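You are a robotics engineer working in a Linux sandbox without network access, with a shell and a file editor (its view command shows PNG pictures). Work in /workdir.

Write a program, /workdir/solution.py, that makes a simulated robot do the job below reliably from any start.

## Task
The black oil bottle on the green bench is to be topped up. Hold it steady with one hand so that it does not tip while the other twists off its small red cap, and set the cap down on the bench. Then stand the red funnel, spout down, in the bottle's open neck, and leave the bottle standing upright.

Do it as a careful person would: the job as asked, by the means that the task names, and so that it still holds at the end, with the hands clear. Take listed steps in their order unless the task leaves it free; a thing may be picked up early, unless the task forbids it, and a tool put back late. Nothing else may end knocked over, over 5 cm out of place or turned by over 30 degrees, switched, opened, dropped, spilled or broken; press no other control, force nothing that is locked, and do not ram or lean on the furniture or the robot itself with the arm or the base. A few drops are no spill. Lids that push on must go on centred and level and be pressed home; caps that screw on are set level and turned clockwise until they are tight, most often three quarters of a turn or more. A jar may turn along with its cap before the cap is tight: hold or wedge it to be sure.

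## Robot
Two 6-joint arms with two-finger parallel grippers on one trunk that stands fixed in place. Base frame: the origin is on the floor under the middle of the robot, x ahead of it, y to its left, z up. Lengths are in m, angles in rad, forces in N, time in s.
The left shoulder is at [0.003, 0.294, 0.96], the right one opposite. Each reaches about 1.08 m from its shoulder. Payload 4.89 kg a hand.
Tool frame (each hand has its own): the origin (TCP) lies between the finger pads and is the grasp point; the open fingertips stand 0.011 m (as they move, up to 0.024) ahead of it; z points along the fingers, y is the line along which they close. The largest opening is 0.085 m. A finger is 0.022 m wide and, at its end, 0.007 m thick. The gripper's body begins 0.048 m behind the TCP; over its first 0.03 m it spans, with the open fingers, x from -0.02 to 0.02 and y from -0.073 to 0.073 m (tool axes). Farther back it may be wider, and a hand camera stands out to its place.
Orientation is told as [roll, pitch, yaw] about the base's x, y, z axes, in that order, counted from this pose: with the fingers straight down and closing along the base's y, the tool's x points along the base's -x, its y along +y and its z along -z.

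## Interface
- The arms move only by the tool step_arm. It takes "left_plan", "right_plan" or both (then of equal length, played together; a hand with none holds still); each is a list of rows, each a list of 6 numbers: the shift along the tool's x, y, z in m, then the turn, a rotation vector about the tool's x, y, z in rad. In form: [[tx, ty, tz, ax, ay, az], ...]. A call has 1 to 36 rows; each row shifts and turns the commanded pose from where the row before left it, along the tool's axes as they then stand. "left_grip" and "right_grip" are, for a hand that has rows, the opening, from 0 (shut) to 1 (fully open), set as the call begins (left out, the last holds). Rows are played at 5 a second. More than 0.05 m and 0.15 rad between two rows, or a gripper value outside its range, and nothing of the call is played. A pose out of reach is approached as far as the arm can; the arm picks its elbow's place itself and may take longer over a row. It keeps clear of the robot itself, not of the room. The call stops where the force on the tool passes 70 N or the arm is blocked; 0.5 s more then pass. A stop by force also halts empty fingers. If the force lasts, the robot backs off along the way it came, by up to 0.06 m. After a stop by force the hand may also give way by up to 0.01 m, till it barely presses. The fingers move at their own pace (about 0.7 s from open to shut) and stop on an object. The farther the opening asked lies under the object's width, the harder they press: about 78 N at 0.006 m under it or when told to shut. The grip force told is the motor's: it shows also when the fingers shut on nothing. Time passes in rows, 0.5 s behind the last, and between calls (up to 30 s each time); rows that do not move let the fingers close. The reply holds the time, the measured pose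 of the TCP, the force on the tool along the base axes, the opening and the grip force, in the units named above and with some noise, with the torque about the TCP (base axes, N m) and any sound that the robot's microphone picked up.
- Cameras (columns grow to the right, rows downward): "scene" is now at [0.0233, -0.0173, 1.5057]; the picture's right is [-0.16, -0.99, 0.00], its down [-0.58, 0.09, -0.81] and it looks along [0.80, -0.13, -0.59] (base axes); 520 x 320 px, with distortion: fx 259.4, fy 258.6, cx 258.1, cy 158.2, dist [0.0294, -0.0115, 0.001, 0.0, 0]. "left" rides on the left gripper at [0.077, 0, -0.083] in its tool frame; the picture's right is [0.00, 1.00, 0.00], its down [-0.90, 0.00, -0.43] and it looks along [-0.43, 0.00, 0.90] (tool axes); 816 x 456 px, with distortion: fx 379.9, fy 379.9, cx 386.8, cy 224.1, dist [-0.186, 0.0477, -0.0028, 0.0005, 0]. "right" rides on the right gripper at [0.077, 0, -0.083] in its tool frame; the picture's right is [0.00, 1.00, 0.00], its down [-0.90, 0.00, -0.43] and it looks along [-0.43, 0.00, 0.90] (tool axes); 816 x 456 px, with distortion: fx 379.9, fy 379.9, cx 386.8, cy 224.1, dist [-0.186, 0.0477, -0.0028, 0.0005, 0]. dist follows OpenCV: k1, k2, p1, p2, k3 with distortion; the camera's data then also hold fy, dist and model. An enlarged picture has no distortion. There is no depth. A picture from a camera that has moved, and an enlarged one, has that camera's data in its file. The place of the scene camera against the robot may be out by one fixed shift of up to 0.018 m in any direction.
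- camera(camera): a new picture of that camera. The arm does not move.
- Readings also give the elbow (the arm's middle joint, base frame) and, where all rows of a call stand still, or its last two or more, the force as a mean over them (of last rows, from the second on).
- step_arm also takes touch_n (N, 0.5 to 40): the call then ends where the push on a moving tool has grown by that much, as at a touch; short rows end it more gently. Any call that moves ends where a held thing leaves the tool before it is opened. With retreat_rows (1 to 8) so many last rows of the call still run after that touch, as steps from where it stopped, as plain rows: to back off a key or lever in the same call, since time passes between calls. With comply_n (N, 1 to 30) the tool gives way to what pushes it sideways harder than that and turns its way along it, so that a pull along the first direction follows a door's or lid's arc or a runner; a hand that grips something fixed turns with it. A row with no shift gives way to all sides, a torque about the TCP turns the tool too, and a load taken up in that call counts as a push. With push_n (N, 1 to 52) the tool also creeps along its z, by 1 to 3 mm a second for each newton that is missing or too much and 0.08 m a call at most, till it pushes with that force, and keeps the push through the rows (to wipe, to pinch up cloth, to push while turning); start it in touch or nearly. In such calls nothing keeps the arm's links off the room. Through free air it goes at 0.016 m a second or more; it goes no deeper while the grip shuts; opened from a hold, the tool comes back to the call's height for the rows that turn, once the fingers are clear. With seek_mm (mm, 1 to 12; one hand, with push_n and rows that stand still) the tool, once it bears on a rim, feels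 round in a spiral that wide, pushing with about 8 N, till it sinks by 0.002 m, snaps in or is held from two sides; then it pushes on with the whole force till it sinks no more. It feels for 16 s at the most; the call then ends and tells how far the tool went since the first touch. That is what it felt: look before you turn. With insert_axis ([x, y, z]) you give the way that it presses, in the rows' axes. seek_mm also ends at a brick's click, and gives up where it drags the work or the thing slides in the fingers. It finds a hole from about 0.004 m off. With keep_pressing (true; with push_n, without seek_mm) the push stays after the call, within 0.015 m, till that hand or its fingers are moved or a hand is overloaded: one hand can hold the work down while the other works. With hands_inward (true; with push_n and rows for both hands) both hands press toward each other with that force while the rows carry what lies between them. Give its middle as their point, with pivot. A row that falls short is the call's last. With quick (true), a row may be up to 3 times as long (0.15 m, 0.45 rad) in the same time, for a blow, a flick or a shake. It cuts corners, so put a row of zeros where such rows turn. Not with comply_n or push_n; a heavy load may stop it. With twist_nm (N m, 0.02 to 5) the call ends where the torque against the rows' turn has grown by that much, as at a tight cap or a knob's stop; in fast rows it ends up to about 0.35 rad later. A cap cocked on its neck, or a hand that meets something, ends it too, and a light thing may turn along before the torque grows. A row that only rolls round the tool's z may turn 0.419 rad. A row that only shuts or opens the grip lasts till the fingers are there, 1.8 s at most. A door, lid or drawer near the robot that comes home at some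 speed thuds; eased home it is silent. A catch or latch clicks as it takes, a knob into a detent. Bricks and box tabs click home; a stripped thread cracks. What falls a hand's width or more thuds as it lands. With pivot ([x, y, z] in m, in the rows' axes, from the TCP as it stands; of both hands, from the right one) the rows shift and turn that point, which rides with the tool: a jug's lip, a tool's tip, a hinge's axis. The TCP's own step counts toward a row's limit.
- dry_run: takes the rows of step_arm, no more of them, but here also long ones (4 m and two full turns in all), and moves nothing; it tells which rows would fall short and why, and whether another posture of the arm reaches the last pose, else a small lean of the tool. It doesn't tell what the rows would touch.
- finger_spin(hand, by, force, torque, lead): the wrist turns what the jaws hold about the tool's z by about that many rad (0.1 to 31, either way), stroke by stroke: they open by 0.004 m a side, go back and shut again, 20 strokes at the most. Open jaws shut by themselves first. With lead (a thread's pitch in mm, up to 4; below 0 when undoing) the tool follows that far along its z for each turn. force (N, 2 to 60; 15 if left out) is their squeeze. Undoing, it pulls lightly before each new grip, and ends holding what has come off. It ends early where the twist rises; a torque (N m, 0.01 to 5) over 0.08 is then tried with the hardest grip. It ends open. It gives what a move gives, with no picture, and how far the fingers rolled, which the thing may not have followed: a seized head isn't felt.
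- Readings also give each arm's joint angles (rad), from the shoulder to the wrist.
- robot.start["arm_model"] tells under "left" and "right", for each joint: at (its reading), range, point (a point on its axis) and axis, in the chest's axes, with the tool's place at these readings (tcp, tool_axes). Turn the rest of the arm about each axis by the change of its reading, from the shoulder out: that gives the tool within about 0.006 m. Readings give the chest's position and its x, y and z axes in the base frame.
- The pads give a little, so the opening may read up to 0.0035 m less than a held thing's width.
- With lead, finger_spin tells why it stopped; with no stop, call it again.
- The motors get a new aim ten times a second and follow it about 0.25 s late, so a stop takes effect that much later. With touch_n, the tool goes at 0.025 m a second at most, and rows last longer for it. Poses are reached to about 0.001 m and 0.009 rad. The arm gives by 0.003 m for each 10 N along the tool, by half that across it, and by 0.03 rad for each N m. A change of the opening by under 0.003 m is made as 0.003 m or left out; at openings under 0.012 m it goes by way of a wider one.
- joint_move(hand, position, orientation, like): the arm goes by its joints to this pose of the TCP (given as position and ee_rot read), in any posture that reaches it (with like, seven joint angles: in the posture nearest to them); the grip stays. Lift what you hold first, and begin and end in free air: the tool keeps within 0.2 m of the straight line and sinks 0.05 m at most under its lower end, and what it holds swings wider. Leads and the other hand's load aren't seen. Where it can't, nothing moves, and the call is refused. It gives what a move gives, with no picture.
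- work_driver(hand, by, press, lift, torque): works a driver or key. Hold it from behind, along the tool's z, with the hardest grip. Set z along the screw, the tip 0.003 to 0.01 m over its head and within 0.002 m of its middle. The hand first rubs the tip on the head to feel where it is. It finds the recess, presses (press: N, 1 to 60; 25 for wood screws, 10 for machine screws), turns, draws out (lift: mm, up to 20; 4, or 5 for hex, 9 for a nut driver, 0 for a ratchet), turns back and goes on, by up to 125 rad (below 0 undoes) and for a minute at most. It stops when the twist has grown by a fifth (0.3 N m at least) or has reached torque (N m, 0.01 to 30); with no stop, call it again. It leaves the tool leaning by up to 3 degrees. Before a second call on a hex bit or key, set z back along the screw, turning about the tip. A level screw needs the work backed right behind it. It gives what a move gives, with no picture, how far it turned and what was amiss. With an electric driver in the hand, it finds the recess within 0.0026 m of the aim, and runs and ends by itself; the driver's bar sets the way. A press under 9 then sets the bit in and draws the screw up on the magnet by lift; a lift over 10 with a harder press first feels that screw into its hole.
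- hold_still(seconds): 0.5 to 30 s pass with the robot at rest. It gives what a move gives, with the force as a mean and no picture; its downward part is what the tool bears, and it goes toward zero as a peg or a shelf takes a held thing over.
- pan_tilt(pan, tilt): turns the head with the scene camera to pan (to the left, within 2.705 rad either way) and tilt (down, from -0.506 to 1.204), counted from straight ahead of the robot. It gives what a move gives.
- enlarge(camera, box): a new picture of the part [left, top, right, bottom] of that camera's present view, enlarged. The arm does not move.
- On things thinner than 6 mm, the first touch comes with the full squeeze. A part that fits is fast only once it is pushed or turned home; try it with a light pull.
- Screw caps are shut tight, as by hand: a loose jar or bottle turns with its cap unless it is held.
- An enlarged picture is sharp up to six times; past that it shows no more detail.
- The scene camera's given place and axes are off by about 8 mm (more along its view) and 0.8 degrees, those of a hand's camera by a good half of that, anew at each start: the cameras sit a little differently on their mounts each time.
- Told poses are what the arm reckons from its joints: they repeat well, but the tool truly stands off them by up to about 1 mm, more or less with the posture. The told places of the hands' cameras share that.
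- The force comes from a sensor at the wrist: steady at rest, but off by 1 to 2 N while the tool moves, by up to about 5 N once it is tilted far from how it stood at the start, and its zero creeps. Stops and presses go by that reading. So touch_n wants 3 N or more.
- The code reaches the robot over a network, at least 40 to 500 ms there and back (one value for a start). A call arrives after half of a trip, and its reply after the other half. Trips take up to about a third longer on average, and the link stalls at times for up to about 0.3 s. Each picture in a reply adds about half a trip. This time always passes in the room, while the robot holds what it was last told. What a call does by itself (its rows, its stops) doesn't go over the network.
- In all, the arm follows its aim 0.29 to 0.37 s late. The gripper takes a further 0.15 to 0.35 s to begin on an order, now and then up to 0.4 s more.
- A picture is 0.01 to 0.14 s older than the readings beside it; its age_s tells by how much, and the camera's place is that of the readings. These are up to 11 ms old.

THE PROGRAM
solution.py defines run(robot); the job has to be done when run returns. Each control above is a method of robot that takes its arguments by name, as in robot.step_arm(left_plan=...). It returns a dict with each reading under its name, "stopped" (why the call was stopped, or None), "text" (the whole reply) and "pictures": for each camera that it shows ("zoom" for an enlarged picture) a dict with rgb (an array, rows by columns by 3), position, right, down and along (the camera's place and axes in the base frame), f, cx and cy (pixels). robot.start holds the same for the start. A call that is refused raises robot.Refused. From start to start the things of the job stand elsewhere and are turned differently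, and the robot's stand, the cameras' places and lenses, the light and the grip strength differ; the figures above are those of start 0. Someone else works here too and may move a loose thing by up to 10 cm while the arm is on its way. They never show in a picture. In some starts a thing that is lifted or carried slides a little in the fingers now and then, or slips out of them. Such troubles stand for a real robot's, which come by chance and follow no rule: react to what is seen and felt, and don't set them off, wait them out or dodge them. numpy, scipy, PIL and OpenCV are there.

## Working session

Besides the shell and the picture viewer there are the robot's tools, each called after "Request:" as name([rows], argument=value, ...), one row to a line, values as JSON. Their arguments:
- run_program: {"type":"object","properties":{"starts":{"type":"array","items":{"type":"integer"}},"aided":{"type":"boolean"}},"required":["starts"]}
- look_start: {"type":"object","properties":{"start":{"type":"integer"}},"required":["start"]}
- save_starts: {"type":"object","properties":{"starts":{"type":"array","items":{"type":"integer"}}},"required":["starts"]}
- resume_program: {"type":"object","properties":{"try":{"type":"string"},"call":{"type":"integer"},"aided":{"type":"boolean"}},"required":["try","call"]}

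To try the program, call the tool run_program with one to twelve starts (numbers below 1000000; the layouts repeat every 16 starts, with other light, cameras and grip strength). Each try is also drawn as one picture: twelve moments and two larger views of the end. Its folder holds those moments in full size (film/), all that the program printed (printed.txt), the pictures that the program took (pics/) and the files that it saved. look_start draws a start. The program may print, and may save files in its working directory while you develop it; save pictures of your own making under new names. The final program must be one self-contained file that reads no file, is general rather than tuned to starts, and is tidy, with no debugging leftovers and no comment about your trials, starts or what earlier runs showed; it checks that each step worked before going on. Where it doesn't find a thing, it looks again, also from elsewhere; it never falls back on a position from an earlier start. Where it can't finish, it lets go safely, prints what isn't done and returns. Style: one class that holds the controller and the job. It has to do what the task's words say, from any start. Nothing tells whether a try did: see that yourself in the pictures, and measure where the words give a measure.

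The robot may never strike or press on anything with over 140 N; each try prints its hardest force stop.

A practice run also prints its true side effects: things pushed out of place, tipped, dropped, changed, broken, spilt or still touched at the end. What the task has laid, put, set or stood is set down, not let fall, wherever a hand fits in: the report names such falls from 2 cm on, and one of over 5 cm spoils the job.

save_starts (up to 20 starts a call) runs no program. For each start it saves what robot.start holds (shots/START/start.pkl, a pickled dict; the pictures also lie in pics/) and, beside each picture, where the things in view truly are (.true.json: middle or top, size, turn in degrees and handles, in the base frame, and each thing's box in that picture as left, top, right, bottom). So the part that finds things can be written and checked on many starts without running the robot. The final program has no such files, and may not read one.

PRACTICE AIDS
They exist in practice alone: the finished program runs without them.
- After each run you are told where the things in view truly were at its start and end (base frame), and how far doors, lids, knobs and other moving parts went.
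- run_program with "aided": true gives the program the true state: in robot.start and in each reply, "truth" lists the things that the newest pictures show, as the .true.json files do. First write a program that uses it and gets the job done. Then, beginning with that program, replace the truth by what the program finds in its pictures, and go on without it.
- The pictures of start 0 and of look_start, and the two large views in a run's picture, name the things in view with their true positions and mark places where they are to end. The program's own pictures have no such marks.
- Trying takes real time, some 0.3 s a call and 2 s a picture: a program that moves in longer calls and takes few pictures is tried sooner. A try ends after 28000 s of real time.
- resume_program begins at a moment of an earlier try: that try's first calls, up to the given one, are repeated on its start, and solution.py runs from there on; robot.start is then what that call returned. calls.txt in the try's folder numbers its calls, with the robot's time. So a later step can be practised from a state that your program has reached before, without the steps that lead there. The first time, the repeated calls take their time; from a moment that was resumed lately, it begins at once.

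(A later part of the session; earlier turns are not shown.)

```bash
cd /workdir && sed -n 800,1120p dev/main.py; cat dev/wrap.py
```

```text
        self.call("step_arm", **{hand + "_plan": [[0.0] * 6],
                                 hand + "_grip": float(np.clip(gap / OPEN, 0, 1))})

    def rows(self, hand, poses):
        steps = [compose(inverse(a), b) for a, b in zip([self.pose(hand)] + poses, poses)]
        return {hand + "_plan": [np.r_[step.p, rotation_vector(step.R)].tolist() for step in steps]}

    def follow(self, hand, poses, **options):
        """Run through closely spaced poses; False if the hand stopped short of the last."""
        for first in range(0, len(poses), 35):
            part = poses[first:first + 35]
            part = between(self.pose(hand), part[0], 0.0495, 0.145) + part[1:]
            stopped = self.call("step_arm", **self.rows(hand, part), **options)["stopped"]
            miss = compose(inverse(part[-1]), self.pose(hand))
            if (stopped or np.linalg.norm(miss.p) > 0.012
                    or np.linalg.norm(rotation_vector(miss.R)) > 0.08):
                return False
        return True

    def clear_of_robot(self, hand, poses):
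        spaced = poses[::-(len(poses) // 36 + 1)][::-1]
        return "fall short" not in self.robot.dry_run(**self.rows(hand, spaced))["text"]

    def move(self, hand, goal, step=0.04, **options):
        return self.follow(hand, between(self.pose(hand), goal, step, 0.1), **options)

    def travel(self, hand, goal, step=0.045):
        """Go to a pose by the first of several ways that keeps clear of everything known."""
        start, load = self.pose(hand), self.load[hand]
        boxes = self.hand_boxes(hand)
        if load:
            points = surface(placed(load.shape, load.pose))
            boxes = np.concatenate([boxes, [[points.min(0), points.max(0)]]])
        obstacles = np.vstack([self.obstacles()] + [box_points(box, self.pose(OTHER[hand]), 4)
                                                    for box in self.hand_boxes(OTHER[hand])])
        needed = min(0.03, *(0.7 * self.clearance(hand, end, obstacles, boxes)
                             for end in (start, goal)))
        for via in self.detours(start, goal):
            stops = [start, *via, goal]
            path = [pose for a, b in zip(stops, stops[1:]) for pose in self.leg(hand, a, b, step)]
            if (self.passable(hand, [start] + path)
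                    and all(self.clearance(hand, pose, obstacles, boxes) >= needed for pose in path)
                    and self.clear_of_robot(hand, path)):
                return self.follow(hand, path)
        raise RuntimeError(f"the {hand} hand has no clear way")

    @staticmethod
    def detours(start, goal):
        """Lists of stops on the way: none, above the goal or the start, nearer to the robot."""
        yield []
        for nearer, rise in itertools.product((0.0, 0.1, 0.2), (0.0, 0.08, 0.16, 0.26)):
            height = max(start.p[2], goal.p[2]) + rise
            first, last = (frame([end.p[0] - nearer, end.p[1], height], end.R)
                           for end in (start, goal))
            yield from ([last], [first], [first, last])

    def roll(self, hand, pose):
        return solve_arm(hand, pose, self.posture(hand)).joints[6]

    def rolled(self, hand, pose, roll):
        """The pose turned about the fingers so that the last joint stands at roll."""
        sense = 1 if hand == "left" else -1
        return frame(pose.p, pose.R @ yaw(sense * (self.roll(hand, pose) - roll)))

    def leg(self, hand, start, end, step):
        """A straight way on which the last joint turns evenly, and so keeps within its range."""
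        swing = Rotation.align_vectors([end.R[:, 2]], [start.R[:, 2]])[0].as_matrix()
        count = max(distance(start.p, end.p) / step, np.linalg.norm(rotation_vector(swing)) / 0.1,
                    abs(self.roll(hand, end) - self.roll(hand, start)) / 0.11, 1)
        coarse = [frame(start.p + part * (end.p - start.p),
                        rotation(part * rotation_vector(swing)) @ start.R)
                  for part in np.linspace(0, 1, int(np.ceil(count)) + 1)]
        rolls = np.linspace(self.roll(hand, start), self.roll(hand, end), len(coarse))
        coarse = [self.rolled(hand, pose, roll) for pose, roll in zip(coarse, rolls)]
        return [pose for a, b in zip(coarse, coarse[1:]) for pose in between(a, b, 0.049, 0.135)]

    def set_posture(self, hand, posture):
        """Flip the wrist, in front of the robot, while the fingers point toward its middle."""
        if self.posture(hand) == posture:
            return
        side = 1 if hand == "left" else -1
        wrist = np.array([0.4, 0.42 * side, 1.36])
        inward = side * (np.arcsin(WRIST_OFFSET / (wrist[0] - ARM_BASE[0])) - np.pi / 2)
        sides = {}
        for sign in (1, -1):
            R = aim(inward, 0.5 * sign, side * np.pi / 2)
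            sides[sign] = frame(wrist + TOOL_LENGTH * R[:, 2], R)
        self.travel(hand, sides[-posture])
        goal = sides[posture]
        with warnings.catch_warnings():
            warnings.simplefilter("ignore")
            angles = Rotation.from_matrix(goal.R @ FINGERS_DOWN).as_euler("xyz")
        self.call("joint_move", hand=hand, position=goal.p.tolist(), orientation=angles.tolist(),
                  like=np.array(solve_arm(hand, goal, posture).joints).tolist())
        if self.posture(hand) != posture:
            raise RuntimeError(f"the {hand} wrist did not flip")
        self.travel(hand, self.lookout(hand))

    # ---- Seeing ----

    def picture(self, hand):
        return self.robot.camera(camera=hand)["pictures"][hand]

    @staticmethod
    def undistorted(picture):
        """The picture as a pinhole camera would see it, with room for its corners."""
        size, margin = np.array(picture["rgb"].shape[1::-1]), np.array([90, 40])
        centre = np.array([picture["cx"], picture["cy"]])
        lens, pinhole = (np.array([[picture["f"], 0, c[0]], [0, fy, c[1]], [0, 0, 1]]) for fy, c in (
            (picture.get("fy", picture["f"]), centre), (picture["f"], centre + margin)))
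        source = cv2.initUndistortRectifyMap(lens, np.array(picture.get("dist", [0.0] * 5), float),
                                             None, pinhole, (size + 2 * margin).tolist(),
                                             cv2.CV_32FC2)[0]
        return SimpleNamespace(
            rgb=sample(cv2.GaussianBlur(picture["rgb"].astype(np.float32), (0, 0), 0.7), source),
            seen=((source >= 0) & (source <= size - 1)).all(axis=2).astype(np.uint8),
            origin=np.array(picture["position"]), focal=picture["f"], centre=centre + margin,
            axes=np.array([picture["right"], picture["down"], picture["along"]]))

    def calibrate(self, hand, pictures):
        """Find how far a hand camera sits off its told place, from the edges of the open pads."""
        views = [self.undistorted(picture) for picture in pictures]
        view, pose = views[-1], self.pose(hand)
        shade = np.mean([np.log(each.rgb.mean(axis=2) + 25) for each in views], axis=0)
        pad = PAD_EDGES + [[0, self.gap(hand) / 2, 0]] * np.array([[1], [1], [0]])
        start, end, side = (np.concatenate([pad, pad * [1, -1, 1]]) @ pose.R.T).swapaxes(0, 1)
        edges = np.linspace(start, end, 14, axis=1) + pose.p
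        pixels = project(view, edges)
        across = (pixels[:, -1:] - pixels[:, :1])[..., ::-1] * [-1, 1]
        across *= np.sign(np.sum(across * (project(view, edges + side[:, None]) - pixels), axis=2,
                                 keepdims=True)[:, :1]) / np.linalg.norm(across, axis=2)[..., None]

        def sharpness(offset, image, width):
            at = project(view, edges - pose.R @ offset)
            rise = sample(image, at + width * across) - sample(image, at - width * across)
            return np.tanh(rise / 0.35).mean()

        blurred = cv2.GaussianBlur(shade, (0, 0), 2.4)
        grid = itertools.product(np.arange(-9, 10) * 0.0015, np.arange(-12, 13) * 0.001,
                                 np.arange(-11, 12) * 0.0015)
        rough = max(grid, key=lambda offset: sharpness(offset, blurred, 2.5))
        offset = climb(lambda offset: sharpness(offset, shade, 1.3), rough, [0.0007] * 3)
        if sharpness(offset, shade, 1.3) > 0.35:
            self.mount[hand] = offset

    def look(self, *hands):
        return [self.view(hand) for hand in hands]

    def view(self, hand):
        """A new picture, sorted into colours, with the robot's own hands blanked out."""
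        view = self.undistorted(self.picture(hand))
        view.origin += self.pose(hand).R @ self.mount[hand]
        r, g, b = cv2.split(view.rgb)
        bench = (g > r + 25) & (g > b + 8) & (view.seen > 0)
        level = np.median(g[bench]) if bench.mean() > 0.02 else 145.0
        green = ramp(g - r, 0.08 * level, 0.2 * level) * ramp(g - b, -0.03 * level, 0.04 * level)
        red = ramp((r - g) / (r + g + 20), 0.03, 0.2) * ramp(r - g, 0.08 * level, 0.16 * level)
        black = ramp(view.rgb.max(axis=2), 0.62 * level, 0.35 * level) * (1 - green) * (1 - red)
        red *= ramp((g - b) / np.maximum(r - b, 1), 0.35, 0.26)
        glare = (g > 1.1 * level) & (g > r) & (g > b)
        view.colours = {"red": red, "black": black, "bench": np.maximum(green, glare)}
        view.evidence = {"red": ((1.3 * red - 0.3 - 0.7 * green) * view.seen).astype(np.float32),
                         "black": ((black - green - 0.3 * red) * view.seen).astype(np.float32)}
        for box in finger_boxes(self.gap(hand)):
            blank(view, box_points(box, self.pose(hand)))
        for box in self.hand_boxes(OTHER[hand]):
            blank(view, box_points(box, self.pose(OTHER[hand])))
        return view

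    def search(self, find):
        """Look over the bench, if need be from several places; None if find has no result."""
        for offset in ((0, 0, 0), (0.05, 0.17, -0.05), (0.07, -0.07, -0.06), (-0.05, 0.1, 0.05)):
            for hand in reversed(HANDS):
                if distance(self.lookout(hand, offset).p, self.pose(hand).p) > 0.02:
                    self.travel(hand, self.lookout(hand, offset))
            found = find(self.look(*HANDS))
            if found:
                return found
        return None

    def survey(self):
        """Find the bottle, the funnel and the bare bench."""
        def find(views):
            funnel = self.find_bottle(views) and self.find_funnel(views)
            if funnel:
                self.funnel = funnel
                self.map_bench(views)
            return funnel

        if not self.search(find):
            raise RuntimeError("the upright bottle or the funnel is not to be seen")

    def find_bottle(self, views):
        probes = [("black", 0.02), ("black", 0.13), ("black", 0.16), ("black", 0.18),
                  (self.bottle_shape[-1][0], 0.205)]
        return self.fit_bottle(views, [[(x, y, heading) for heading in np.arange(4) * np.pi / 4]
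                                       for x, y in likely_places(views, probes, 3)])

    def track_bottle(self, views):
        heading = np.arctan2(self.bottle.R[1, 0], self.bottle.R[0, 0])
        return self.fit_bottle(views, [[(*self.bottle.p[:2], heading)]])

    def fit_bottle(self, views, guesses):
        """Update the bottle's pose from the best of the guesses; None if none of them fits."""
        bottle = clearest([fit(views, self.bottle_shape, standing, starts, [0.008, 0.008, 0.2])
                           for starts in guesses], 0.35)
        if bottle:
            self.bottle = bottle
            if self.measured_foot is not None and distance(bottle.p, self.measured_foot) < 0.012:
                bottle.p = 0.7 * self.measured_foot + 0.3 * bottle.p
        return bottle

    def centre_on_cap(self):
        """Measure the bottle's place from a close look at its cap; False if there is none."""
        starts = [self.bottle.p[:2] + along * self.bottle.R[:2, 0] for along in (-0.02, 0.0, 0.02)]
        cap = fit(self.look("left"), CAP, lambda x, y: raised(standing(x, y), CAP_SEAT), starts,
                  [0.005, 0.005])
        if cap.contrast < 0.25:
            return False
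        self.bottle.p = self.measured_foot = cap.p - CAP_SEAT * UP
        return True

    def find_cap(self, views):
        """A lone red spot of the cap's size on a part of the bench that was bare before."""
        others = placed(FUNNEL, self.funnel) + placed(OPEN_BOTTLE, self.bottle)
        for view, (_, piece) in itertools.product(views, others):
            blank(view, piece)
        fits = [fit(views, CAP, standing, [place], [0.008, 0.008])
                for place in likely_places(views, [("red", 0.015)], 25) if self.room_at(place) > 0]
        return clearest([cap for cap in fits if cap.cover - cap.contrast < 0.12], 0.5)

    def track_cap(self):
        """Update the place of the cap on the bench; None if it is no longer about there."""
        cap = clearest([fit(self.look("left"), CAP, standing, [self.cap.p[:2]], [0.006] * 2)], 0.4)
        self.cap = cap or self.cap
        return cap

    def find_funnel(self, views):
        """The funnel's pose: sitting in the neck, standing on its rim or lying on its side."""
        for view, (_, piece) in itertools.product(views, placed(BODY, self.bottle)):
            blank(view, piece)
        if self.bottle_shape is OPEN_BOTTLE:
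            funnel = fit(views, FUNNEL, lambda *play: seated(self.bottle, *play), [np.zeros(3)],
                         [0.005, 0.08, 0.08])
            if (funnel.cover > 0.8 and funnel.R[2, 2] < -0.92
                    and abs(funnel.p[2] - seated(self.bottle).p[2]) < 0.02):
                return funnel
        probes = [("red", height) for height in (0.02, 0.04, 0.06)]
        fits = [fit(views, FUNNEL, standing, [place], [0.015, 0.015])
                for place in likely_places(views, probes, 10)]
        for near in sorted(fits, key=lambda pose: pose.contrast)[-2:]:
            starts = [(*near.p[:2], heading) for heading in np.arange(6) * np.pi / 3]
            fits.append(fit(views, FUNNEL, lying, starts, [0.015, 0.015, 0.3]))
        return clearest(fits, 0.68)

    def track_funnel(self):
        """Update the pose of the funnel on the bench; None if it is no longer about there."""
        near = self.funnel

        def pose_of(x, y, turn=0.0):
            return frame(near.p + [x, y, 0.0], yaw(turn) @ near.R)

        steps = [0.006, 0.006] if near.R[2, 2] > 0.5 else [0.006, 0.006, 0.1]
        funnel = clearest([fit(self.look("right"), FUNNEL, pose_of, [np.zeros(len(steps))], steps)],
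                          0.55)
        self.funnel = funnel or near
        return funnel

    def track_insertion(self, backdrop):
        """Update the bottle's pose and how the funnel sits between the pads."""
        if not self.laden("right"):
            return False
        view, tool, load = self.view("left"), self.pose("right"), self.load["right"]
        view.seen[backdrop] = view.evidence["red"][backdrop] = 0

        def pose_of(x, z, turn):
            return compose(tool, compose(frame([x, 0.0, z], rotation([0.0, turn, 0.0])), load.pose))

        funnel = fit([view], FUNNEL, pose_of, [(0, 0, 0), (0, -0.02, 0)], [0.006, 0.006, 0.12])
        load.pose = compose(inverse(tool), funnel)
        before = self.bottle
        if not self.track_bottle([view]) or distance(self.bottle.p, before.p) > 0.012:
            return funnel.contrast > 0.6 and self.find_bottle([view]) is not None
        return funnel.contrast > 0.6

    def map_bench(self, views):
        """For each point of the bench, the distance to its edge or to the nearest other thing."""
        for view in views:
            blank(view, np.vstack([section(0.0, FUNNEL_RADIUS), section(FUNNEL_HEIGHT, 0.01)])
                  @ self.funnel.R.T + self.funnel.p)
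        x, y = np.meshgrid(BENCH_X, BENCH_Y, indexing="ij")
        points = np.dstack([x, y, np.full_like(x, BENCH)])
        seen = np.array([sample(view.seen, project(view, points)) > 0 for view in views])
        green = np.array([sample(view.colours["bench"].astype(np.float32),
                                 project(view, points)) > 0.5 for view in views])
        under = [np.hypot(x - thing.p[0], y - thing.p[1]) < radius
                 for thing, radius in ((self.bottle, 0.08), (self.funnel, 0.11))]
        bare = (seen & green).any(axis=0) | (np.any(under, axis=0) & ~seen.any(axis=0))
        bare = cv2.medianBlur(bare.astype(np.uint8), 5)
        bare[[0, -1]] = bare[:, [0, -1]] = 0
        self.room = cv2.distanceTransform(bare, cv2.DIST_L2, 5) * (BENCH_X[1] - BENCH_X[0])


def run(robot):
    OilBottleJob(robot).run()


# ---------------- practice wrapper (not part of the final program) ----------------
import pickle, time, traceback
np.set_printoptions(precision=3, suppress=True, linewidth=170)
def run(robot):
    J = OilBottleJob(robot); T = {}; log = open('log.txt', 'w'); depth = [0]; n = [0]; kept = []
    def say(*a): print(f"{n[0]:3d} {J.state['t']:6.1f}", ' ' * depth[0], *a, file=log, flush=True)
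    def note(rep):
        for t in rep.get('truth') or []: T[t['name']] = t
    note(robot.start); call = J.call
    def logged_call(control, **k):
        rep = call(control, **k); n[0] += 1; note(rep)
        h = k.get('hand') or ('left' if 'left_plan' in k else 'right')
        if 'out of reach' in rep['text']: say('!', rep['text'][rep['text'].index('out of reach'):][:160].replace(chr(10), ' '))
        if rep['stopped'] or h + '_grip' in k or control != 'step_arm' or 'touch_n' in k:
            say('.', control, h, f"grip {k[h + '_grip'] * 85:.0f}" if h + '_grip' in k else '', np.array(rep[h + '_position']), 'gap', rep[h + '_finger_gap'], rep[h + '_grasp_force'], 'F', rep[h + '_ft_force'], (rep['stopped'] or '').split(';')[0][:90], tr())
        return rep
    J.call = logged_call
    def picture(h):
        rep = robot.camera(camera=h); n[0] += 1; note(rep)
        kept.append(dict(call=n[0], hand=h, state={a: b for a, b in J.state.items() if a not in ('text', 'pictures', 'truth')}, picture=rep['pictures'][h], truth=dict(T)))
        return rep['pictures'][h]
    J.picture = picture
    cor = J.clear_of_robot
    def clear_of_robot(h, p):
        r = cor(h, p); n[0] += 1
        if not r: say('dry run refuses', h)
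        return r
    J.clear_of_robot = clear_of_robot
    def tr():
        return ' '.join(f"{k[:3]}{T[k]['centre']}t{T[k]['tilt']}".replace(' ', '') for k in ('way oil bottle', 'lid', 'funnel') if k in T)
    def err(name, pose):
        if pose is None: return 'None'
        out = f"{pose.p} c={getattr(pose, 'contrast', 0):.2f}/{getattr(pose, 'cover', 0):.2f}"
        if name in T:
            t = T[name]
            if name == 'way oil bottle':
                out += f" err {np.round((pose.p[:2] - t['centre'][:2]) * 1e3, 1)} yaw {(np.degrees(np.arctan2(pose.R[1, 0], pose.R[0, 0])) - t['yaw'] + 90) % 180 - 90:.1f}"
            else:
                e = pose.R.T @ (np.array(t['centre']) - pose.p) - [0, 0, .0625]
                out += f" err radial {np.hypot(*e[:2]) * 1e3 - 10:.1f} axial {e[2] * 1e3:.1f} tilt {np.degrees(np.arccos(np.clip(pose.R[2, 2], -1, 1))):.0f}/{t['tilt']}"
        return out
    def short(x):
        if isinstance(x, SimpleNamespace) and hasattr(x, 'p'): return f"{x.p} hd {np.degrees(np.arctan2(x.R[1, 2], x.R[0, 2])):.0f} dip {np.degrees(np.arcsin(np.clip(-x.R[2, 2], -1, 1))):.0f}"
        if isinstance(x, SimpleNamespace) and hasattr(x, 'hand'): return f"{x.hand} {short(x.pose)}"
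        if isinstance(x, tuple): return '(' + ', '.join(map(short, x)) + ')'
        if isinstance(x, float): return f"{x:.3f}"
        return str(x)[:60] if not isinstance(x, (list, np.ndarray)) and not callable(x) else '..'
    def trace(name, show=None, enter=False):
        f = getattr(J, name, None)
        if f is None: return
        def g(*a, **k):
            if enter: say(name, *map(short, a))
            depth[0] += 1; t = time.process_time()
            try: r = f(*a, **k)
            except Exception as e:
                say(name, 'RAISED', repr(e), *map(short, a)); raise
            finally: depth[0] -= 1
            s = show(r, a) if show else short(r) if r is not None else ''
            if s: say(name, '->', s)
            return r
        setattr(J, name, g)
    for m in 'prepare hold_bottle twist_cap_off set_cap_down seat_funnel survey carry_bottle turn_over watch_neck insert_funnel put_down let_go close_in set_posture'.split(): trace(m, enter=True)
    for m in 'plan_bottle plan_funnel_grip plan_put_down plan_cap_grip spout_is_in_neck grasp'.split(): trace(m)
    trace('travel', lambda r, a: f"{r} {a[0]} {short(a[1])} q {np.array(J.state[a[0] + '_joint angles']).round(2)}")
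    trace('follow', lambda r, a: '' if r else f"SHORT {a[0]} by {(J.pose(a[0]).p - a[1][-1].p) * 1e3} rot {np.linalg.norm(rotation_vector(J.pose(a[0]).R.T @ a[1][-1].R)):.2f}")
    trace('calibrate', lambda r, a: f"{a[0]} {J.mount[a[0]] * 1e3}")
    for m in ('find_bottle', 'track_bottle'): trace(m, lambda r, a: err('way oil bottle', r))
    for m in ('find_funnel', 'track_funnel'): trace(m, lambda r, a: err('funnel', r))
    for m in ('find_cap', 'track_cap'): trace(m, lambda r, a: f"{r and r.p} {r and round(r.contrast, 2)} {tr()}")
    trace('centre_on_cap', lambda r, a: f"{J.bottle.p} {tr()}")
    trace('track_insertion', lambda r, a: f"{r} " + (f"tip {(J.load['right'].pose.p + .125 * J.load['right'].pose.R[:, 2]) * 1e3} " + err('funnel', compose(J.pose('right'), J.load['right'].pose)) if J.load['right'] else ''))
    try: J.run()
    except Exception: say(traceback.format_exc()); raise
    finally:
        say('END', tr()); pickle.dump(dict(kept=kept, mount=J.mount), open('views.pkl', 'wb'))
```

```bash
cd /workdir && cat runs/033_start105/log.txt | cut -c1-230
```

```text
  0    0.0  prepare
  2    1.9   travel -> True left [0.552 0.24  1.351] hd -6 dip 68 q [ 0.09 -0.08  0.    1.24  1.53  1.57 -0.01]
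  2    1.9   set_posture right -1
  4    5.0    travel -> True right [ 0.484 -0.225  1.244] hd 67 dip 29 q [-0.4  -0.44  0.    1.96  1.53  0.5  -0.01]
  5    7.1    . joint_move right  [ 0.484 -0.224  1.476] gap 0.0852 0.0 F [0.5, 2.6, -3.9]  
  7   12.8    travel -> True right [ 0.488 -0.246  1.294] hd 6 dip 27 q [ 0.08 -0.24  0.    1.5  -0.79 -1.56 -0.01]
  8   12.8   calibrate -> left [3.066 1.131 5.552]
  9   12.8   calibrate -> right [ 2.313 -3.976 -1.85 ]
  9   12.8   survey
 11   12.8    find_bottle -> [0.843 0.12  0.85 ] c=0.62/0.63
 11   12.8    find_funnel -> [ 0.904 -0.251  0.85 ] c=0.85/0.91
 11   12.8  hold_bottle
 11   12.8   set_posture right -1
 11   12.8   plan_bottle -> (right [-0.02  0.    0.1 ] hd 0 dip -0, (-0.020, 0.080, 0.440))
 11   12.8   close_in right [-0.02  0.    0.1 ] hd 0 dip -0 .. [0.843 0.12  0.85 ] hd 0 dip -90
 13   20.1    travel -> True right [0.729 0.023 0.95 ] hd 41 dip -0 q [ 0.29  0.63  0.    1.65  0.71 -1.15  0.  ]
 15   20.1    track_bottle -> [0.845 0.12  0.85 ] c=0.75/0.82
 18   22.1    track_bottle -> [0.844 0.12  0.85 ] c=0.79/0.86
 21   24.0    track_bottle -> [0.842 0.119 0.85 ] c=0.82/0.85
 22   25.6   close_in -> True
 23   27.2   . step_arm right grip 61 [0.827 0.106 0.951] gap 0.0612 0.0 F [1.3, 1.7, -3.9]  
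 24   29.3   . step_arm right grip 47 [0.826 0.106 0.951] gap 0.0548 62.2 F [0.5, 3.0, -1.4]  
 24   29.3   carry_bottle right (-0.020, 0.080, 0.440)
 27   34.8     . step_arm right  [0.813 0.18  0.951] gap 0.0548 62.3 F [1.5, 2.2, -6.4] stopped in row 5 (right hand): the force on the tool changed by as much as was asked 
 27   34.8    follow -> SHORT right by [ 0.1 -0.2  4. ] rot 0.00
 27   34.8   carry_bottle -> True
 28   36.6   . step_arm right grip 68 [0.813 0.18  0.952] gap 0.0684 0.0 F [0.6, 1.7, -3.3]  
 29   37.8   . step_arm right grip 61 [0.813 0.18  0.951] gap 0.0612 0.0 F [0.5, 1.7, -3.4]  
 30   39.9   . step_arm right grip 47 [0.813 0.18  0.951] gap 0.0548 62.9 F [-0.4, 1.8, -2.6]  
 30   39.9  twist_cap_off
 32   42.7   travel -> True left [0.822 0.198 1.116] hd -16 dip 90 q [ 0.12  0.79  0.    0.52  1.31  1.57 -0.17]
 33   42.7   centre_on_cap -> [0.822 0.201 0.85 ] 
 34   45.5    . step_arm left  [0.822 0.201 1.075] gap 0.0852 0.2 F [-0.3, 0.0, -0.2]  
 35   45.5   centre_on_cap -> [0.821 0.202 0.85 ] 
 36   46.8    . step_arm left  [0.821 0.201 1.075] gap 0.0852 0.0 F [0.0, -0.5, -0.4]  
 37   71.9   . finger_spin left  [0.823 0.202 1.084] gap 0.0392 65.6 F [-0.2, 0.3, -0.4] it has come off its thread and is still held 
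 38   74.0    . step_arm left  [0.824 0.202 1.118] gap 0.0392 66.1 F [-0.6, 0.0, -0.2]  
 38   74.0  set_cap_down
 38   74.0   put_down left
 38   74.0    plan_put_down -> [0.883 0.382 0.872] hd -99 dip 90
 40   77.8      . step_arm left  [0.867 0.382 0.947] gap 0.0 50.5 F [-0.3, -0.2, -0.2] stopped in row 14 (left hand): the held thing left the tool 
 40   77.8     follow -> SHORT left by [-15.9   0.5  29.8] rot 0.00
 40   77.8    travel -> False left [0.883 0.382 0.917] hd -99 dip 90 q [-0.12  0.82  0.    0.91  1.72  1.57  2.4 ]
 41   79.2    . step_arm left grip 8 [0.867 0.382 0.947] gap 0.008 0.0 F [-1.0, -0.4, 0.0]  
 42   81.1    . step_arm left grip 85 [0.867 0.382 0.947] gap 0.0852 0.1 F [-0.6, -0.5, -0.1]  
 43   83.1   put_down -> False
 44   84.7   . step_arm right grip 85 [0.812 0.18  0.951] gap 0.0852 0.1 F [0.9, 1.8, -3.3]  
 47   90.2   travel -> True right [ 0.488 -0.246  1.294] hd 6 dip 27 q [ 0.08 -0.24  0.    1.5  -0.78 -1.55 -0.01]
 49   95.5   travel -> True left [0.552 0.24  1.351] hd -6 dip 68 q [ 0.09 -0.08  0.    1.24  1.53  1.57 -0.01]
 51   95.5   find_cap -> [0.791 0.427 0.85 ] 0.82 
 51   95.5   plan_cap_grip -> left [0.    0.    0.026] hd 0 dip 90
 51   95.5   close_in left [0.    0.    0.026] hd 0 dip 90 .. [0.791 0.427 0.85 ] hd 0 dip -90
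 53  100.2    travel -> True left [0.791 0.427 1.006] hd 0 dip 90 q [-0.2   0.58  0.    1.17  1.74  1.57 -0.19]
 54  100.2    track_cap -> [0.786 0.427 0.85 ] 0.94 
 56  101.9    track_cap -> [0.785 0.427 0.85 ] 0.94 
 58  103.6    track_cap -> [0.784 0.427 0.85 ] 0.92 
 59  104.9   close_in -> True
 60  106.4    . step_arm left grip 51 [0.785 0.427 0.876] gap 0.0512 0.0 F [-0.1, -0.6, 0.1]  
 61  108.6    . step_arm left grip 0 [0.785 0.427 0.876] gap 0.0392 63.1 F [0.3, -0.4, 0.3]  
 61  108.6   grasp -> True
 62  110.7    . step_arm left  [0.785 0.427 0.912] gap 0.0392 63.2 F [-0.3, -0.1, -0.7]  
 62  110.7   put_down left
 62  110.7    plan_put_down -> [0.865 0.427 0.872] hd -45 dip 90
 64  112.3    travel -> True left [0.865 0.427 0.917] hd -45 dip 90 q [-0.18  0.82  0.    0.99  1.81  1.57 -0.18]
 65  115.5     . step_arm left  [0.864 0.427 0.877] gap 0.0392 63.0 F [-0.4, -0.2, 1.6] stopped in row 13 (left hand): the force on the tool changed by as much as was asked 
 65  115.5    follow -> SHORT left by [-0.6 -0.2 24.1] rot 0.00
 66  116.9    . step_arm left grip 47 [0.864 0.427 0.876] gap 0.0476 0.0 F [-0.3, 0.1, 0.3]  
 67  118.5    . step_arm left grip 85 [0.864 0.427 0.876] gap 0.0852 0.0 F [-0.4, -0.1, 0.6]  
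 68  120.5   put_down -> True
 69  120.5   track_cap -> [0.865 0.427 0.85 ] 0.94 
 69  120.5  seat_funnel
 69  120.5   survey
 71  124.1    travel -> True left [0.552 0.24  1.351] hd -6 dip 68 q [ 0.09 -0.08  0.    1.24  1.53  1.57 -0.01]
 73  124.1    find_bottle -> [0.822 0.201 0.85 ] c=0.59/0.60
 73  124.1    find_funnel -> [ 0.904 -0.252  0.85 ] c=0.85/0.90
 73  124.1   set_posture right -1
 73  124.1   plan_funnel_grip -> right [-0.008  0.     0.09 ] hd 0 dip 6
 73  124.1   watch_neck [0.814 0.202 1.087] hd 6 dip -6
 75  130.2    travel -> True left [0.775 0.373 1.27 ] hd -84 dip 51 q [-0.34  0.61  0.    0.52  0.94  0.92 -1.87]
 76  130.2   watch_neck -> ..
 76  130.2   close_in right [-0.008  0.     0.09 ] hd 0 dip 6 .. [ 0.904 -0.252  0.85 ] hd 0 dip -90
 78  134.4    travel -> True right [ 0.766 -0.252  0.953] hd 0 dip 6 q [ 0.07  0.48  0.    1.83  0.63 -1.64  0.01]
 79  134.4    track_funnel -> [ 0.906 -0.251  0.85 ] c=0.88/0.96
 81  136.0    track_funnel -> [ 0.905 -0.251  0.85 ] c=0.88/0.96
 83  137.7    track_funnel -> [ 0.906 -0.251  0.85 ] c=0.93/0.98
 84  138.9   close_in -> True
 85  140.7    . step_arm right grip 30 [ 0.898 -0.252  0.94 ] gap 0.0304 0.0 F [0.8, 0.6, -2.8]  
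 86  142.2    . step_arm right grip 0 [ 0.898 -0.252  0.939] gap 0.018 65.2 F [0.9, 0.2, -3.0]  
 86  142.2   grasp -> True
 86  142.2   turn_over [0.814 0.202 1.087] hd 6 dip -6
 86  142.2    plan_put_down -> [ 0.898 -0.252  0.939] hd 0 dip 5
 89  149.8    travel -> True right [ 0.898 -0.252  1.02 ] hd 0 dip 5 q [ 0.06  0.64  0.    1.34  0.31 -1.63  2.56]
 89  149.8   turn_over -> True
 89  149.8   insert_funnel [0.814 0.202 1.087] hd 6 dip -6 ..
 91  154.9    travel -> True right [0.735 0.194 1.119] hd 6 dip -6 q [ 0.75  0.86  0.    0.83  0.24 -2.22  3.01]
 92  154.9     track_bottle -> [0.822 0.2   0.85 ] c=0.74/0.74
 92  154.9    track_insertion -> True tip [  3.343   0.    -41.279] [0.797 0.205 1.18 ] c=0.00/0.00
 92  154.9   insert_funnel -> False
 92  154.9   put_down right
 92  154.9    plan_put_down -> [ 0.898 -0.252  0.939] hd 0 dip 5
 94  160.1      . step_arm right  [ 0.899 -0.252  1.022] gap 0.0 48.9 F [1.2, 0.8, -2.8] stopped in row 20 (right hand): the held thing left the tool 
 94  160.1     follow -> SHORT right by [1.3 0.1 2. ] rot 0.00
 94  160.1    travel -> False right [ 0.898 -0.252  1.02 ] hd 0 dip 5 q [ 0.06  0.65  0.    1.33  0.32 -1.62  2.55]
 95  161.3    . step_arm right grip 8 [ 0.899 -0.252  1.022] gap 0.008 0.1 F [1.3, 1.1, -2.7]  
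 96  163.0    . step_arm right grip 85 [ 0.899 -0.252  1.022] gap 0.0852 0.1 F [1.6, 1.1, -2.6]  
 96  163.0   put_down -> False
 96  163.0   survey
 98  168.7    travel -> True right [ 0.488 -0.246  1.294] hd 6 dip 27 q [ 0.08 -0.24  0.    1.51 -0.78 -1.55 -0.01]
100  173.1    travel -> True left [0.552 0.24  1.351] hd -6 dip 68 q [ 0.09 -0.09  0.    1.25  1.54  1.57 -0.01]
102  173.1    find_bottle -> [0.822 0.201 0.85 ] c=0.60/0.60
102  173.1    find_funnel -> [ 0.881 -0.401  0.85 ] c=0.89/0.91
102  173.1   set_posture right -1
102  173.1   plan_funnel_grip -> right [-0.008  0.001  0.09 ] hd -8 dip 6
102  173.1   watch_neck [0.814 0.202 1.087] hd 6 dip -6
104  179.3    travel -> True left [0.775 0.373 1.27 ] hd -84 dip 51 q [-0.34  0.61  0.    0.52  0.93  0.92 -1.87]
105  179.3   watch_neck -> ..
105  179.3   close_in right [-0.008  0.001  0.09 ] hd -8 dip 6 .. [ 0.881 -0.401  0.85 ] hd 0 dip -90
107  183.6    travel -> True right [ 0.745 -0.383  0.953] hd -8 dip 6 q [-0.15  0.39  0.    1.96  0.68 -1.55 -0.  ]
108  183.6    track_funnel -> [ 0.885 -0.401  0.85 ] c=0.93/0.98
110  185.2    track_funnel -> [ 0.884 -0.4    0.85 ] c=0.90/0.95
112  186.9    track_funnel -> [ 0.886 -0.401  0.85 ] c=0.96/0.98
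113  188.1   close_in -> True
114  189.9    . step_arm right grip 30 [ 0.878 -0.4    0.939] gap 0.0304 0.0 F [0.7, 0.8, -2.9]  
115  191.4    . step_arm right grip 0 [ 0.878 -0.4    0.939] gap 0.018 65.8 F [0.8, 0.7, -2.9]  
115  191.4   grasp -> True
115  191.4   turn_over [0.814 0.202 1.087] hd 6 dip -6
115  191.4    plan_put_down -> [ 0.878 -0.4    0.939] hd -8 dip 6
118  198.9    travel -> True right [ 0.878 -0.4    1.02 ] hd -8 dip 6 q [-0.14  0.56  0.    1.48  0.37 -1.56  2.56]
118  198.9   turn_over -> True
118  198.9   insert_funnel [0.814 0.202 1.087] hd 6 dip -6 ..
120  205.0    travel -> True right [0.735 0.194 1.119] hd 6 dip -6 q [ 0.75  0.85  0.    0.85  0.25 -2.22  3.01]
121  205.0     track_bottle -> [0.822 0.2   0.85 ] c=0.73/0.73
121  205.0    track_insertion -> True tip [34.609 -0.     0.449] [0.738 0.2   1.209] c=0.00/0.00
123  207.0    travel -> True right [0.817 0.202 1.128] hd 6 dip -6 q [ 0.69  1.1   0.    0.34 -0.01 -2.15  3.01]
124  207.0     track_bottle -> [0.822 0.2   0.85 ] c=0.73/0.73
124  207.0    track_insertion -> True tip [32.209 -0.    -0.053] [0.822 0.208 1.221] c=0.00/0.00
126  210.9     . step_arm right  [0.818 0.201 1.087] gap 0.0172 65.5 F [1.0, 1.2, -3.1]  
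127  210.9     track_bottle -> [0.822 0.2   0.85 ] c=0.74/0.74
127  210.9    track_insertion -> True tip [32.138 -0.    -2.759] [0.821 0.207 1.18 ] c=0.00/0.00
127  210.9    spout_is_in_neck -> True
128  213.2    . step_arm right grip 21 [0.818 0.201 1.087] gap 0.0212 0.8 F [0.7, 1.2, -3.1]  
129  214.5    . step_arm right grip 27 [0.818 0.201 1.087] gap 0.0272 0.7 F [1.1, 1.2, -3.2]  
130  215.9    . step_arm right grip 35 [0.818 0.201 1.087] gap 0.0352 0.1 F [1.2, 1.3, -3.2]  
131  217.2    . step_arm right grip 45 [0.818 0.201 1.087] gap 0.0452 0.5 F [1.2, 1.3, -3.1]  
132  218.6    . step_arm right grip 55 [0.818 0.201 1.087] gap 0.0552 0.6 F [1.2, 1.2, -3.3]  
133  219.9    . step_arm right grip 65 [0.818 0.201 1.087] gap 0.0652 0.1 F [1.4, 1.0, -3.0]  
134  221.1    . step_arm right grip 75 [0.818 0.201 1.087] gap 0.0752 0.2 F [1.2, 1.2, -2.9]  
135  222.6    . step_arm right grip 85 [0.818 0.201 1.087] gap 0.0852 0.0 F [1.5, 1.2, -3.0]  
135  222.6   insert_funnel -> True
136  224.6   survey
138  231.1    travel -> True right [ 0.488 -0.246  1.294] hd 6 dip 27 q [ 0.08 -0.25  0.    1.51 -0.78 -1.55 -0.  ]
140  235.5    travel -> True left [0.552 0.24  1.351] hd -6 dip 68 q [ 0.09 -0.09  0.    1.26  1.55  1.57 -0.01]
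142  235.5    find_bottle -> [0.822 0.201 0.85 ] c=0.56/0.57
142  235.5    find_funnel -> [0.813 0.203 1.142] c=0.82/0.92
142  235.5  END 
```

```bash
cd /workdir && sed -n 25,140p runs/033_start109/log.txt | cut -c1-230
```

```text
 27   31.0    follow -> SHORT right by [-0.2  0.   7.5] rot 0.01
 27   31.0   carry_bottle -> True
 28   32.3   . step_arm right grip 68 [0.771 0.07  0.955] gap 0.0683 0.1 F [0.2, 1.8, -1.2]  
 29   33.4   . step_arm right grip 61 [0.771 0.07  0.955] gap 0.0612 0.0 F [0.3, 2.0, -0.8]  
 30   35.5   . step_arm right grip 47 [0.771 0.07  0.955] gap 0.055 59.0 F [-1.6, 1.8, -0.1]  
 30   35.5  twist_cap_off
 32   38.1   travel -> True left [0.784 0.087 1.117] hd -25 dip 90 q [ 0.26  0.8   0.    0.5   1.3   1.57 -0.17]
 33   38.1   centre_on_cap -> [0.785 0.088 0.85 ] 
 34   40.6    . step_arm left  [0.786 0.089 1.075] gap 0.085 0.1 F [-0.2, 0.5, -0.5]  
 35   40.6   centre_on_cap -> [0.785 0.088 0.85 ] 
 36   41.6    . step_arm left  [0.785 0.088 1.075] gap 0.085 0.0 F [0.3, 1.0, -0.5]  
 37   67.4   . finger_spin left  [0.784 0.089 1.083] gap 0.0386 63.1 F [0.2, 1.2, -1.0] it has come off its thread and is still held 
 38   69.5    . step_arm left  [0.784 0.088 1.118] gap 0.0386 62.4 F [0.3, 0.2, -1.6]  
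 38   69.5  set_cap_down
 38   69.5   put_down left
 38   69.5    plan_put_down -> [0.804 0.269 0.872] hd 8 dip 90
 40   72.3      . step_arm left  [0.805 0.269 1.016] gap 0.0 51.1 F [0.1, 0.7, -0.3] stopped in row 11 (left hand): the held thing left the tool 
 40   72.3     follow -> SHORT left by [ 0.7  0.6 98.8] rot 0.00
 40   72.3    travel -> False left [0.804 0.269 0.917] hd 8 dip 90 q [0.02 0.65 0.   1.02 1.68 1.57 2.38]
 41   73.6    . step_arm left grip 8 [0.805 0.269 1.016] gap 0.0082 0.0 F [0.0, 0.9, -0.2]  
 42   75.3    . step_arm left grip 85 [0.805 0.269 1.016] gap 0.085 0.2 F [-0.2, 0.9, 0.0]  
 42   75.3   put_down -> False
 43   76.8   . step_arm right grip 85 [0.771 0.07  0.955] gap 0.085 0.0 F [0.1, 1.9, -1.5]  
 46   81.6   travel -> True right [ 0.488 -0.246  1.294] hd 6 dip 27 q [ 0.08 -0.24  0.    1.5  -0.79 -1.55 -0.01]
 48   86.8   travel -> True left [0.552 0.24  1.351] hd -6 dip 68 q [ 0.09 -0.08  0.    1.24  1.54  1.57 -0.01]
 50   86.8   find_cap -> [0.804 0.269 0.85 ] 0.78 
 50   86.8   plan_cap_grip -> left [0.    0.    0.026] hd 0 dip 90
 50   86.8   close_in left [0.    0.    0.026] hd 0 dip 90 .. [0.804 0.269 0.85 ] hd 0 dip -90
 52   90.9    travel -> True left [0.804 0.269 1.006] hd 0 dip 90 q [0.02 0.65 0.   1.04 1.69 1.57 0.02]
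 53   90.9    track_cap -> [0.806 0.269 0.85 ] 0.86 
 55   92.3    track_cap -> [0.806 0.269 0.85 ] 0.84 
 57   93.7    track_cap -> [0.806 0.269 0.85 ] 0.8 
 58   94.7   close_in -> True
 59   96.2    . step_arm left grip 51 [0.807 0.27  0.876] gap 0.0511 0.0 F [-0.6, 0.3, -0.2]  
 60   98.4    . step_arm left grip 0 [0.807 0.27  0.876] gap 0.0386 60.1 F [-0.3, 0.7, -0.2]  
 60   98.4   grasp -> True
 61  100.5    . step_arm left  [0.806 0.27  0.911] gap 0.0386 60.5 F [0.5, 0.6, -0.6]  
 61  100.5   put_down left
 61  100.5    plan_put_down -> [0.807 0.27  0.872] hd 68 dip 90
 63  101.4    travel -> True left [0.807 0.27  0.917] hd 68 dip 90 q [0.02 0.71 0.   1.18 1.89 1.58 0.02]
 64  104.7     . step_arm left  [0.807 0.27  0.876] gap 0.0386 60.9 F [0.3, 0.6, 1.3] stopped in row 13 (left hand): the force on the tool changed by as much as was asked 
 64  104.7    follow -> SHORT left by [ 0.2  0.2 23.8] rot 0.00
 65  106.6    . step_arm left grip 47 [0.807 0.269 0.876] gap 0.0464 0.1 F [0.4, 0.5, 0.1]  
 66  108.1    . step_arm left grip 85 [0.807 0.27  0.876] gap 0.085 0.0 F [0.7, 0.7, -0.7]  
 67  110.0   put_down -> True
 68  110.0   track_cap -> [0.806 0.269 0.85 ] 0.85 
 68  110.0  seat_funnel
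 68  110.0   survey
 70  112.9    travel -> True left [0.552 0.24  1.351] hd -6 dip 68 q [ 0.09 -0.09  0.    1.25  1.54  1.57 -0.01]
 72  112.9    find_bottle -> [0.785 0.088 0.85 ] c=0.72/0.72
 72  112.9    find_funnel -> [ 0.903 -0.213  0.85 ] c=0.86/0.92
 72  112.9   set_posture right -1
 72  112.9   plan_funnel_grip -> right [-0.008 -0.001  0.09 ] hd 7 dip 6
 72  112.9   watch_neck [0.777 0.09  1.087] hd 0 dip -6
 74  118.1    travel -> True left [0.755 0.244 1.295] hd -90 dip 60 q [-0.12  0.63  0.    0.39  0.95  1.04 -1.7 ]
 75  118.1   watch_neck -> ..
 75  118.1   close_in right [-0.008 -0.001  0.09 ] hd 7 dip 6 .. [ 0.903 -0.213  0.85 ] hd 0 dip -90
 77  122.0    travel -> True right [ 0.767 -0.231  0.953] hd 7 dip 6 q [ 0.05  0.47  0.    1.83  0.63 -1.49 -0.01]
 78  122.0    track_funnel -> [ 0.893 -0.166  0.85 ] c=0.80/0.93
 78  122.0   close_in -> False
 78  122.0   survey
 80  124.9    travel -> True right [ 0.488 -0.246  1.294] hd 6 dip 27 q [ 0.09 -0.24  0.    1.5  -0.79 -1.56 -0.01]
 82  128.8    travel -> True left [0.552 0.24  1.351] hd -6 dip 68 q [ 0.09 -0.09  0.    1.25  1.54  1.56 -0.02]
 84  128.8    find_bottle -> [0.785 0.088 0.85 ] c=0.72/0.73
 84  128.8    find_funnel -> [ 0.887 -0.118  0.85 ] c=0.89/0.93
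 84  128.8   set_posture right -1
 84  128.8   plan_funnel_grip -> right [-0.008 -0.002  0.09 ] hd 15 dip 6
 84  128.8   watch_neck [0.777 0.09  1.087] hd 0 dip -6
 86  133.9    travel -> True left [0.755 0.244 1.295] hd -90 dip 60 q [-0.11  0.65  0.    0.35  0.93  1.05 -1.7 ]
 87  133.9   watch_neck -> ..
 87  133.9   close_in right [-0.008 -0.002  0.09 ] hd 15 dip 6 .. [ 0.887 -0.118  0.85 ] hd 0 dip -90
 89  137.8    travel -> True right [ 0.755 -0.153  0.953] hd 15 dip 6 q [ 0.15  0.5   0.    1.79  0.61 -1.46 -0.01]
 90  137.8    track_funnel -> [ 0.886 -0.117  0.85 ] c=0.82/0.93
 92  139.2    track_funnel -> [ 0.885 -0.117  0.85 ] c=0.93/0.98
 94  140.7    track_funnel -> [ 0.886 -0.117  0.85 ] c=0.98/0.98
 95  141.7   close_in -> True
 96  143.4    . step_arm right grip 30 [ 0.878 -0.119  0.94 ] gap 0.0296 0.0 F [0.8, 1.8, -1.8]  
 97  144.9    . step_arm right grip 0 [ 0.878 -0.119  0.94 ] gap 0.0179 62.7 F [0.8, 1.7, -1.7]  
 97  144.9   grasp -> True
 97  144.9   turn_over [0.777 0.09  1.087] hd 0 dip -6
 97  144.9    plan_put_down -> [ 0.878 -0.119  0.94 ] hd 15 dip 6
100  152.3    travel -> True right [ 0.878 -0.119  1.02 ] hd 15 dip 6 q [ 0.18  0.67  0.    1.29  0.29 -1.49  2.56]
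100  152.3   turn_over -> True
100  152.3   insert_funnel [0.777 0.09  1.087] hd 0 dip -6 ..
102  155.9    travel -> True right [0.697 0.09  1.119] hd 0 dip -6 q [ 0.7   0.61  0.    1.25  0.42 -2.27  3.  ]
103  155.9     track_bottle -> [0.785 0.088 0.85 ] c=0.76/0.76
103  155.9    track_insertion -> True tip [6.249 0.    7.246] [0.705 0.098 1.239] c=0.00/0.00
103  155.9   insert_funnel -> False
103  155.9   put_down right
103  155.9    plan_put_down -> [ 0.878 -0.119  0.94 ] hd 15 dip 6
105  160.0    travel -> True right [ 0.878 -0.119  1.02 ] hd 15 dip 6 q [ 0.18  0.67  0.    1.29  0.29 -1.49  2.55]
107  164.6      . step_arm right  [ 0.878 -0.119  0.991] gap 0.0 50.6 F [0.4, 1.7, -1.8] stopped in row 20 (right hand): the held thing left the tool 
107  164.6     follow -> SHORT right by [ 0.2 -0.1  6.6] rot 0.51
107  164.6    travel -> False right [ 0.878 -0.119  0.985] hd 15 dip 6 q [ 0.18  0.7   0.    1.32  0.34 -1.49  0.5 ]
108  165.9    . step_arm right grip 8 [ 0.878 -0.119  0.991] gap 0.0082 0.1 F [0.2, 1.8, -1.7]  
109  168.0    . step_arm right grip 85 [ 0.878 -0.119  0.991] gap 0.085 0.0 F [0.4, 1.7, -1.8]  
109  168.0   put_down -> False
109  168.0   survey
111  171.2    travel -> True right [ 0.488 -0.246  1.294] hd 6 dip 27 q [ 0.09 -0.24  0.    1.5  -0.78 -1.56 -0.  ]
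113  175.1    travel -> True left [0.552 0.24  1.351] hd -6 dip 68 q [ 0.09 -0.08  0.    1.24  1.54  1.57 -0.01]
115  175.1    find_bottle -> [0.785 0.088 0.85 ] c=0.72/0.72
115  175.1    find_funnel -> [ 0.876 -0.019  0.85 ] c=0.90/0.94
115  175.1   set_posture right -1
115  175.1   plan_funnel_grip -> right [-0.007 -0.004  0.09 ] hd 30 dip 6
115  175.1   watch_neck [0.777 0.09  1.087] hd 0 dip -6
117  180.3    travel -> True left [0.755 0.244 1.295] hd -90 dip 60 q [-0.12  0.62  0.    0.4   0.96  1.05 -1.7 ]
118  180.3   watch_neck -> ..
118  180.3   close_in right [-0.007 -0.004  0.09 ] hd 30 dip 6 .. [ 0.876 -0.019  0.85 ] hd 0 dip -90
120  184.4    travel -> True right [ 0.757 -0.088  0.953] hd 30 dip 6 q [ 0.15  0.55  0.    1.7   0.57 -1.2  -0.04]
121  184.4    track_funnel -> [ 0.875 -0.019  0.85 ] c=0.89/0.93
123  185.9    track_funnel -> [ 0.875 -0.019  0.85 ] c=0.94/0.99
125  187.3    track_funnel -> [ 0.876 -0.019  0.85 ] c=0.98/0.98
126  188.3   close_in -> True
127  190.2    . step_arm right grip 30 [ 0.87  -0.023  0.94 ] gap 0.0304 0.1 F [0.2, 1.9, -1.2]  
128  191.7    . step_arm right grip 0 [ 0.87  -0.023  0.94 ] gap 0.0179 62.6 F [0.6, 1.9, -1.2]  
128  191.7   grasp -> True
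```

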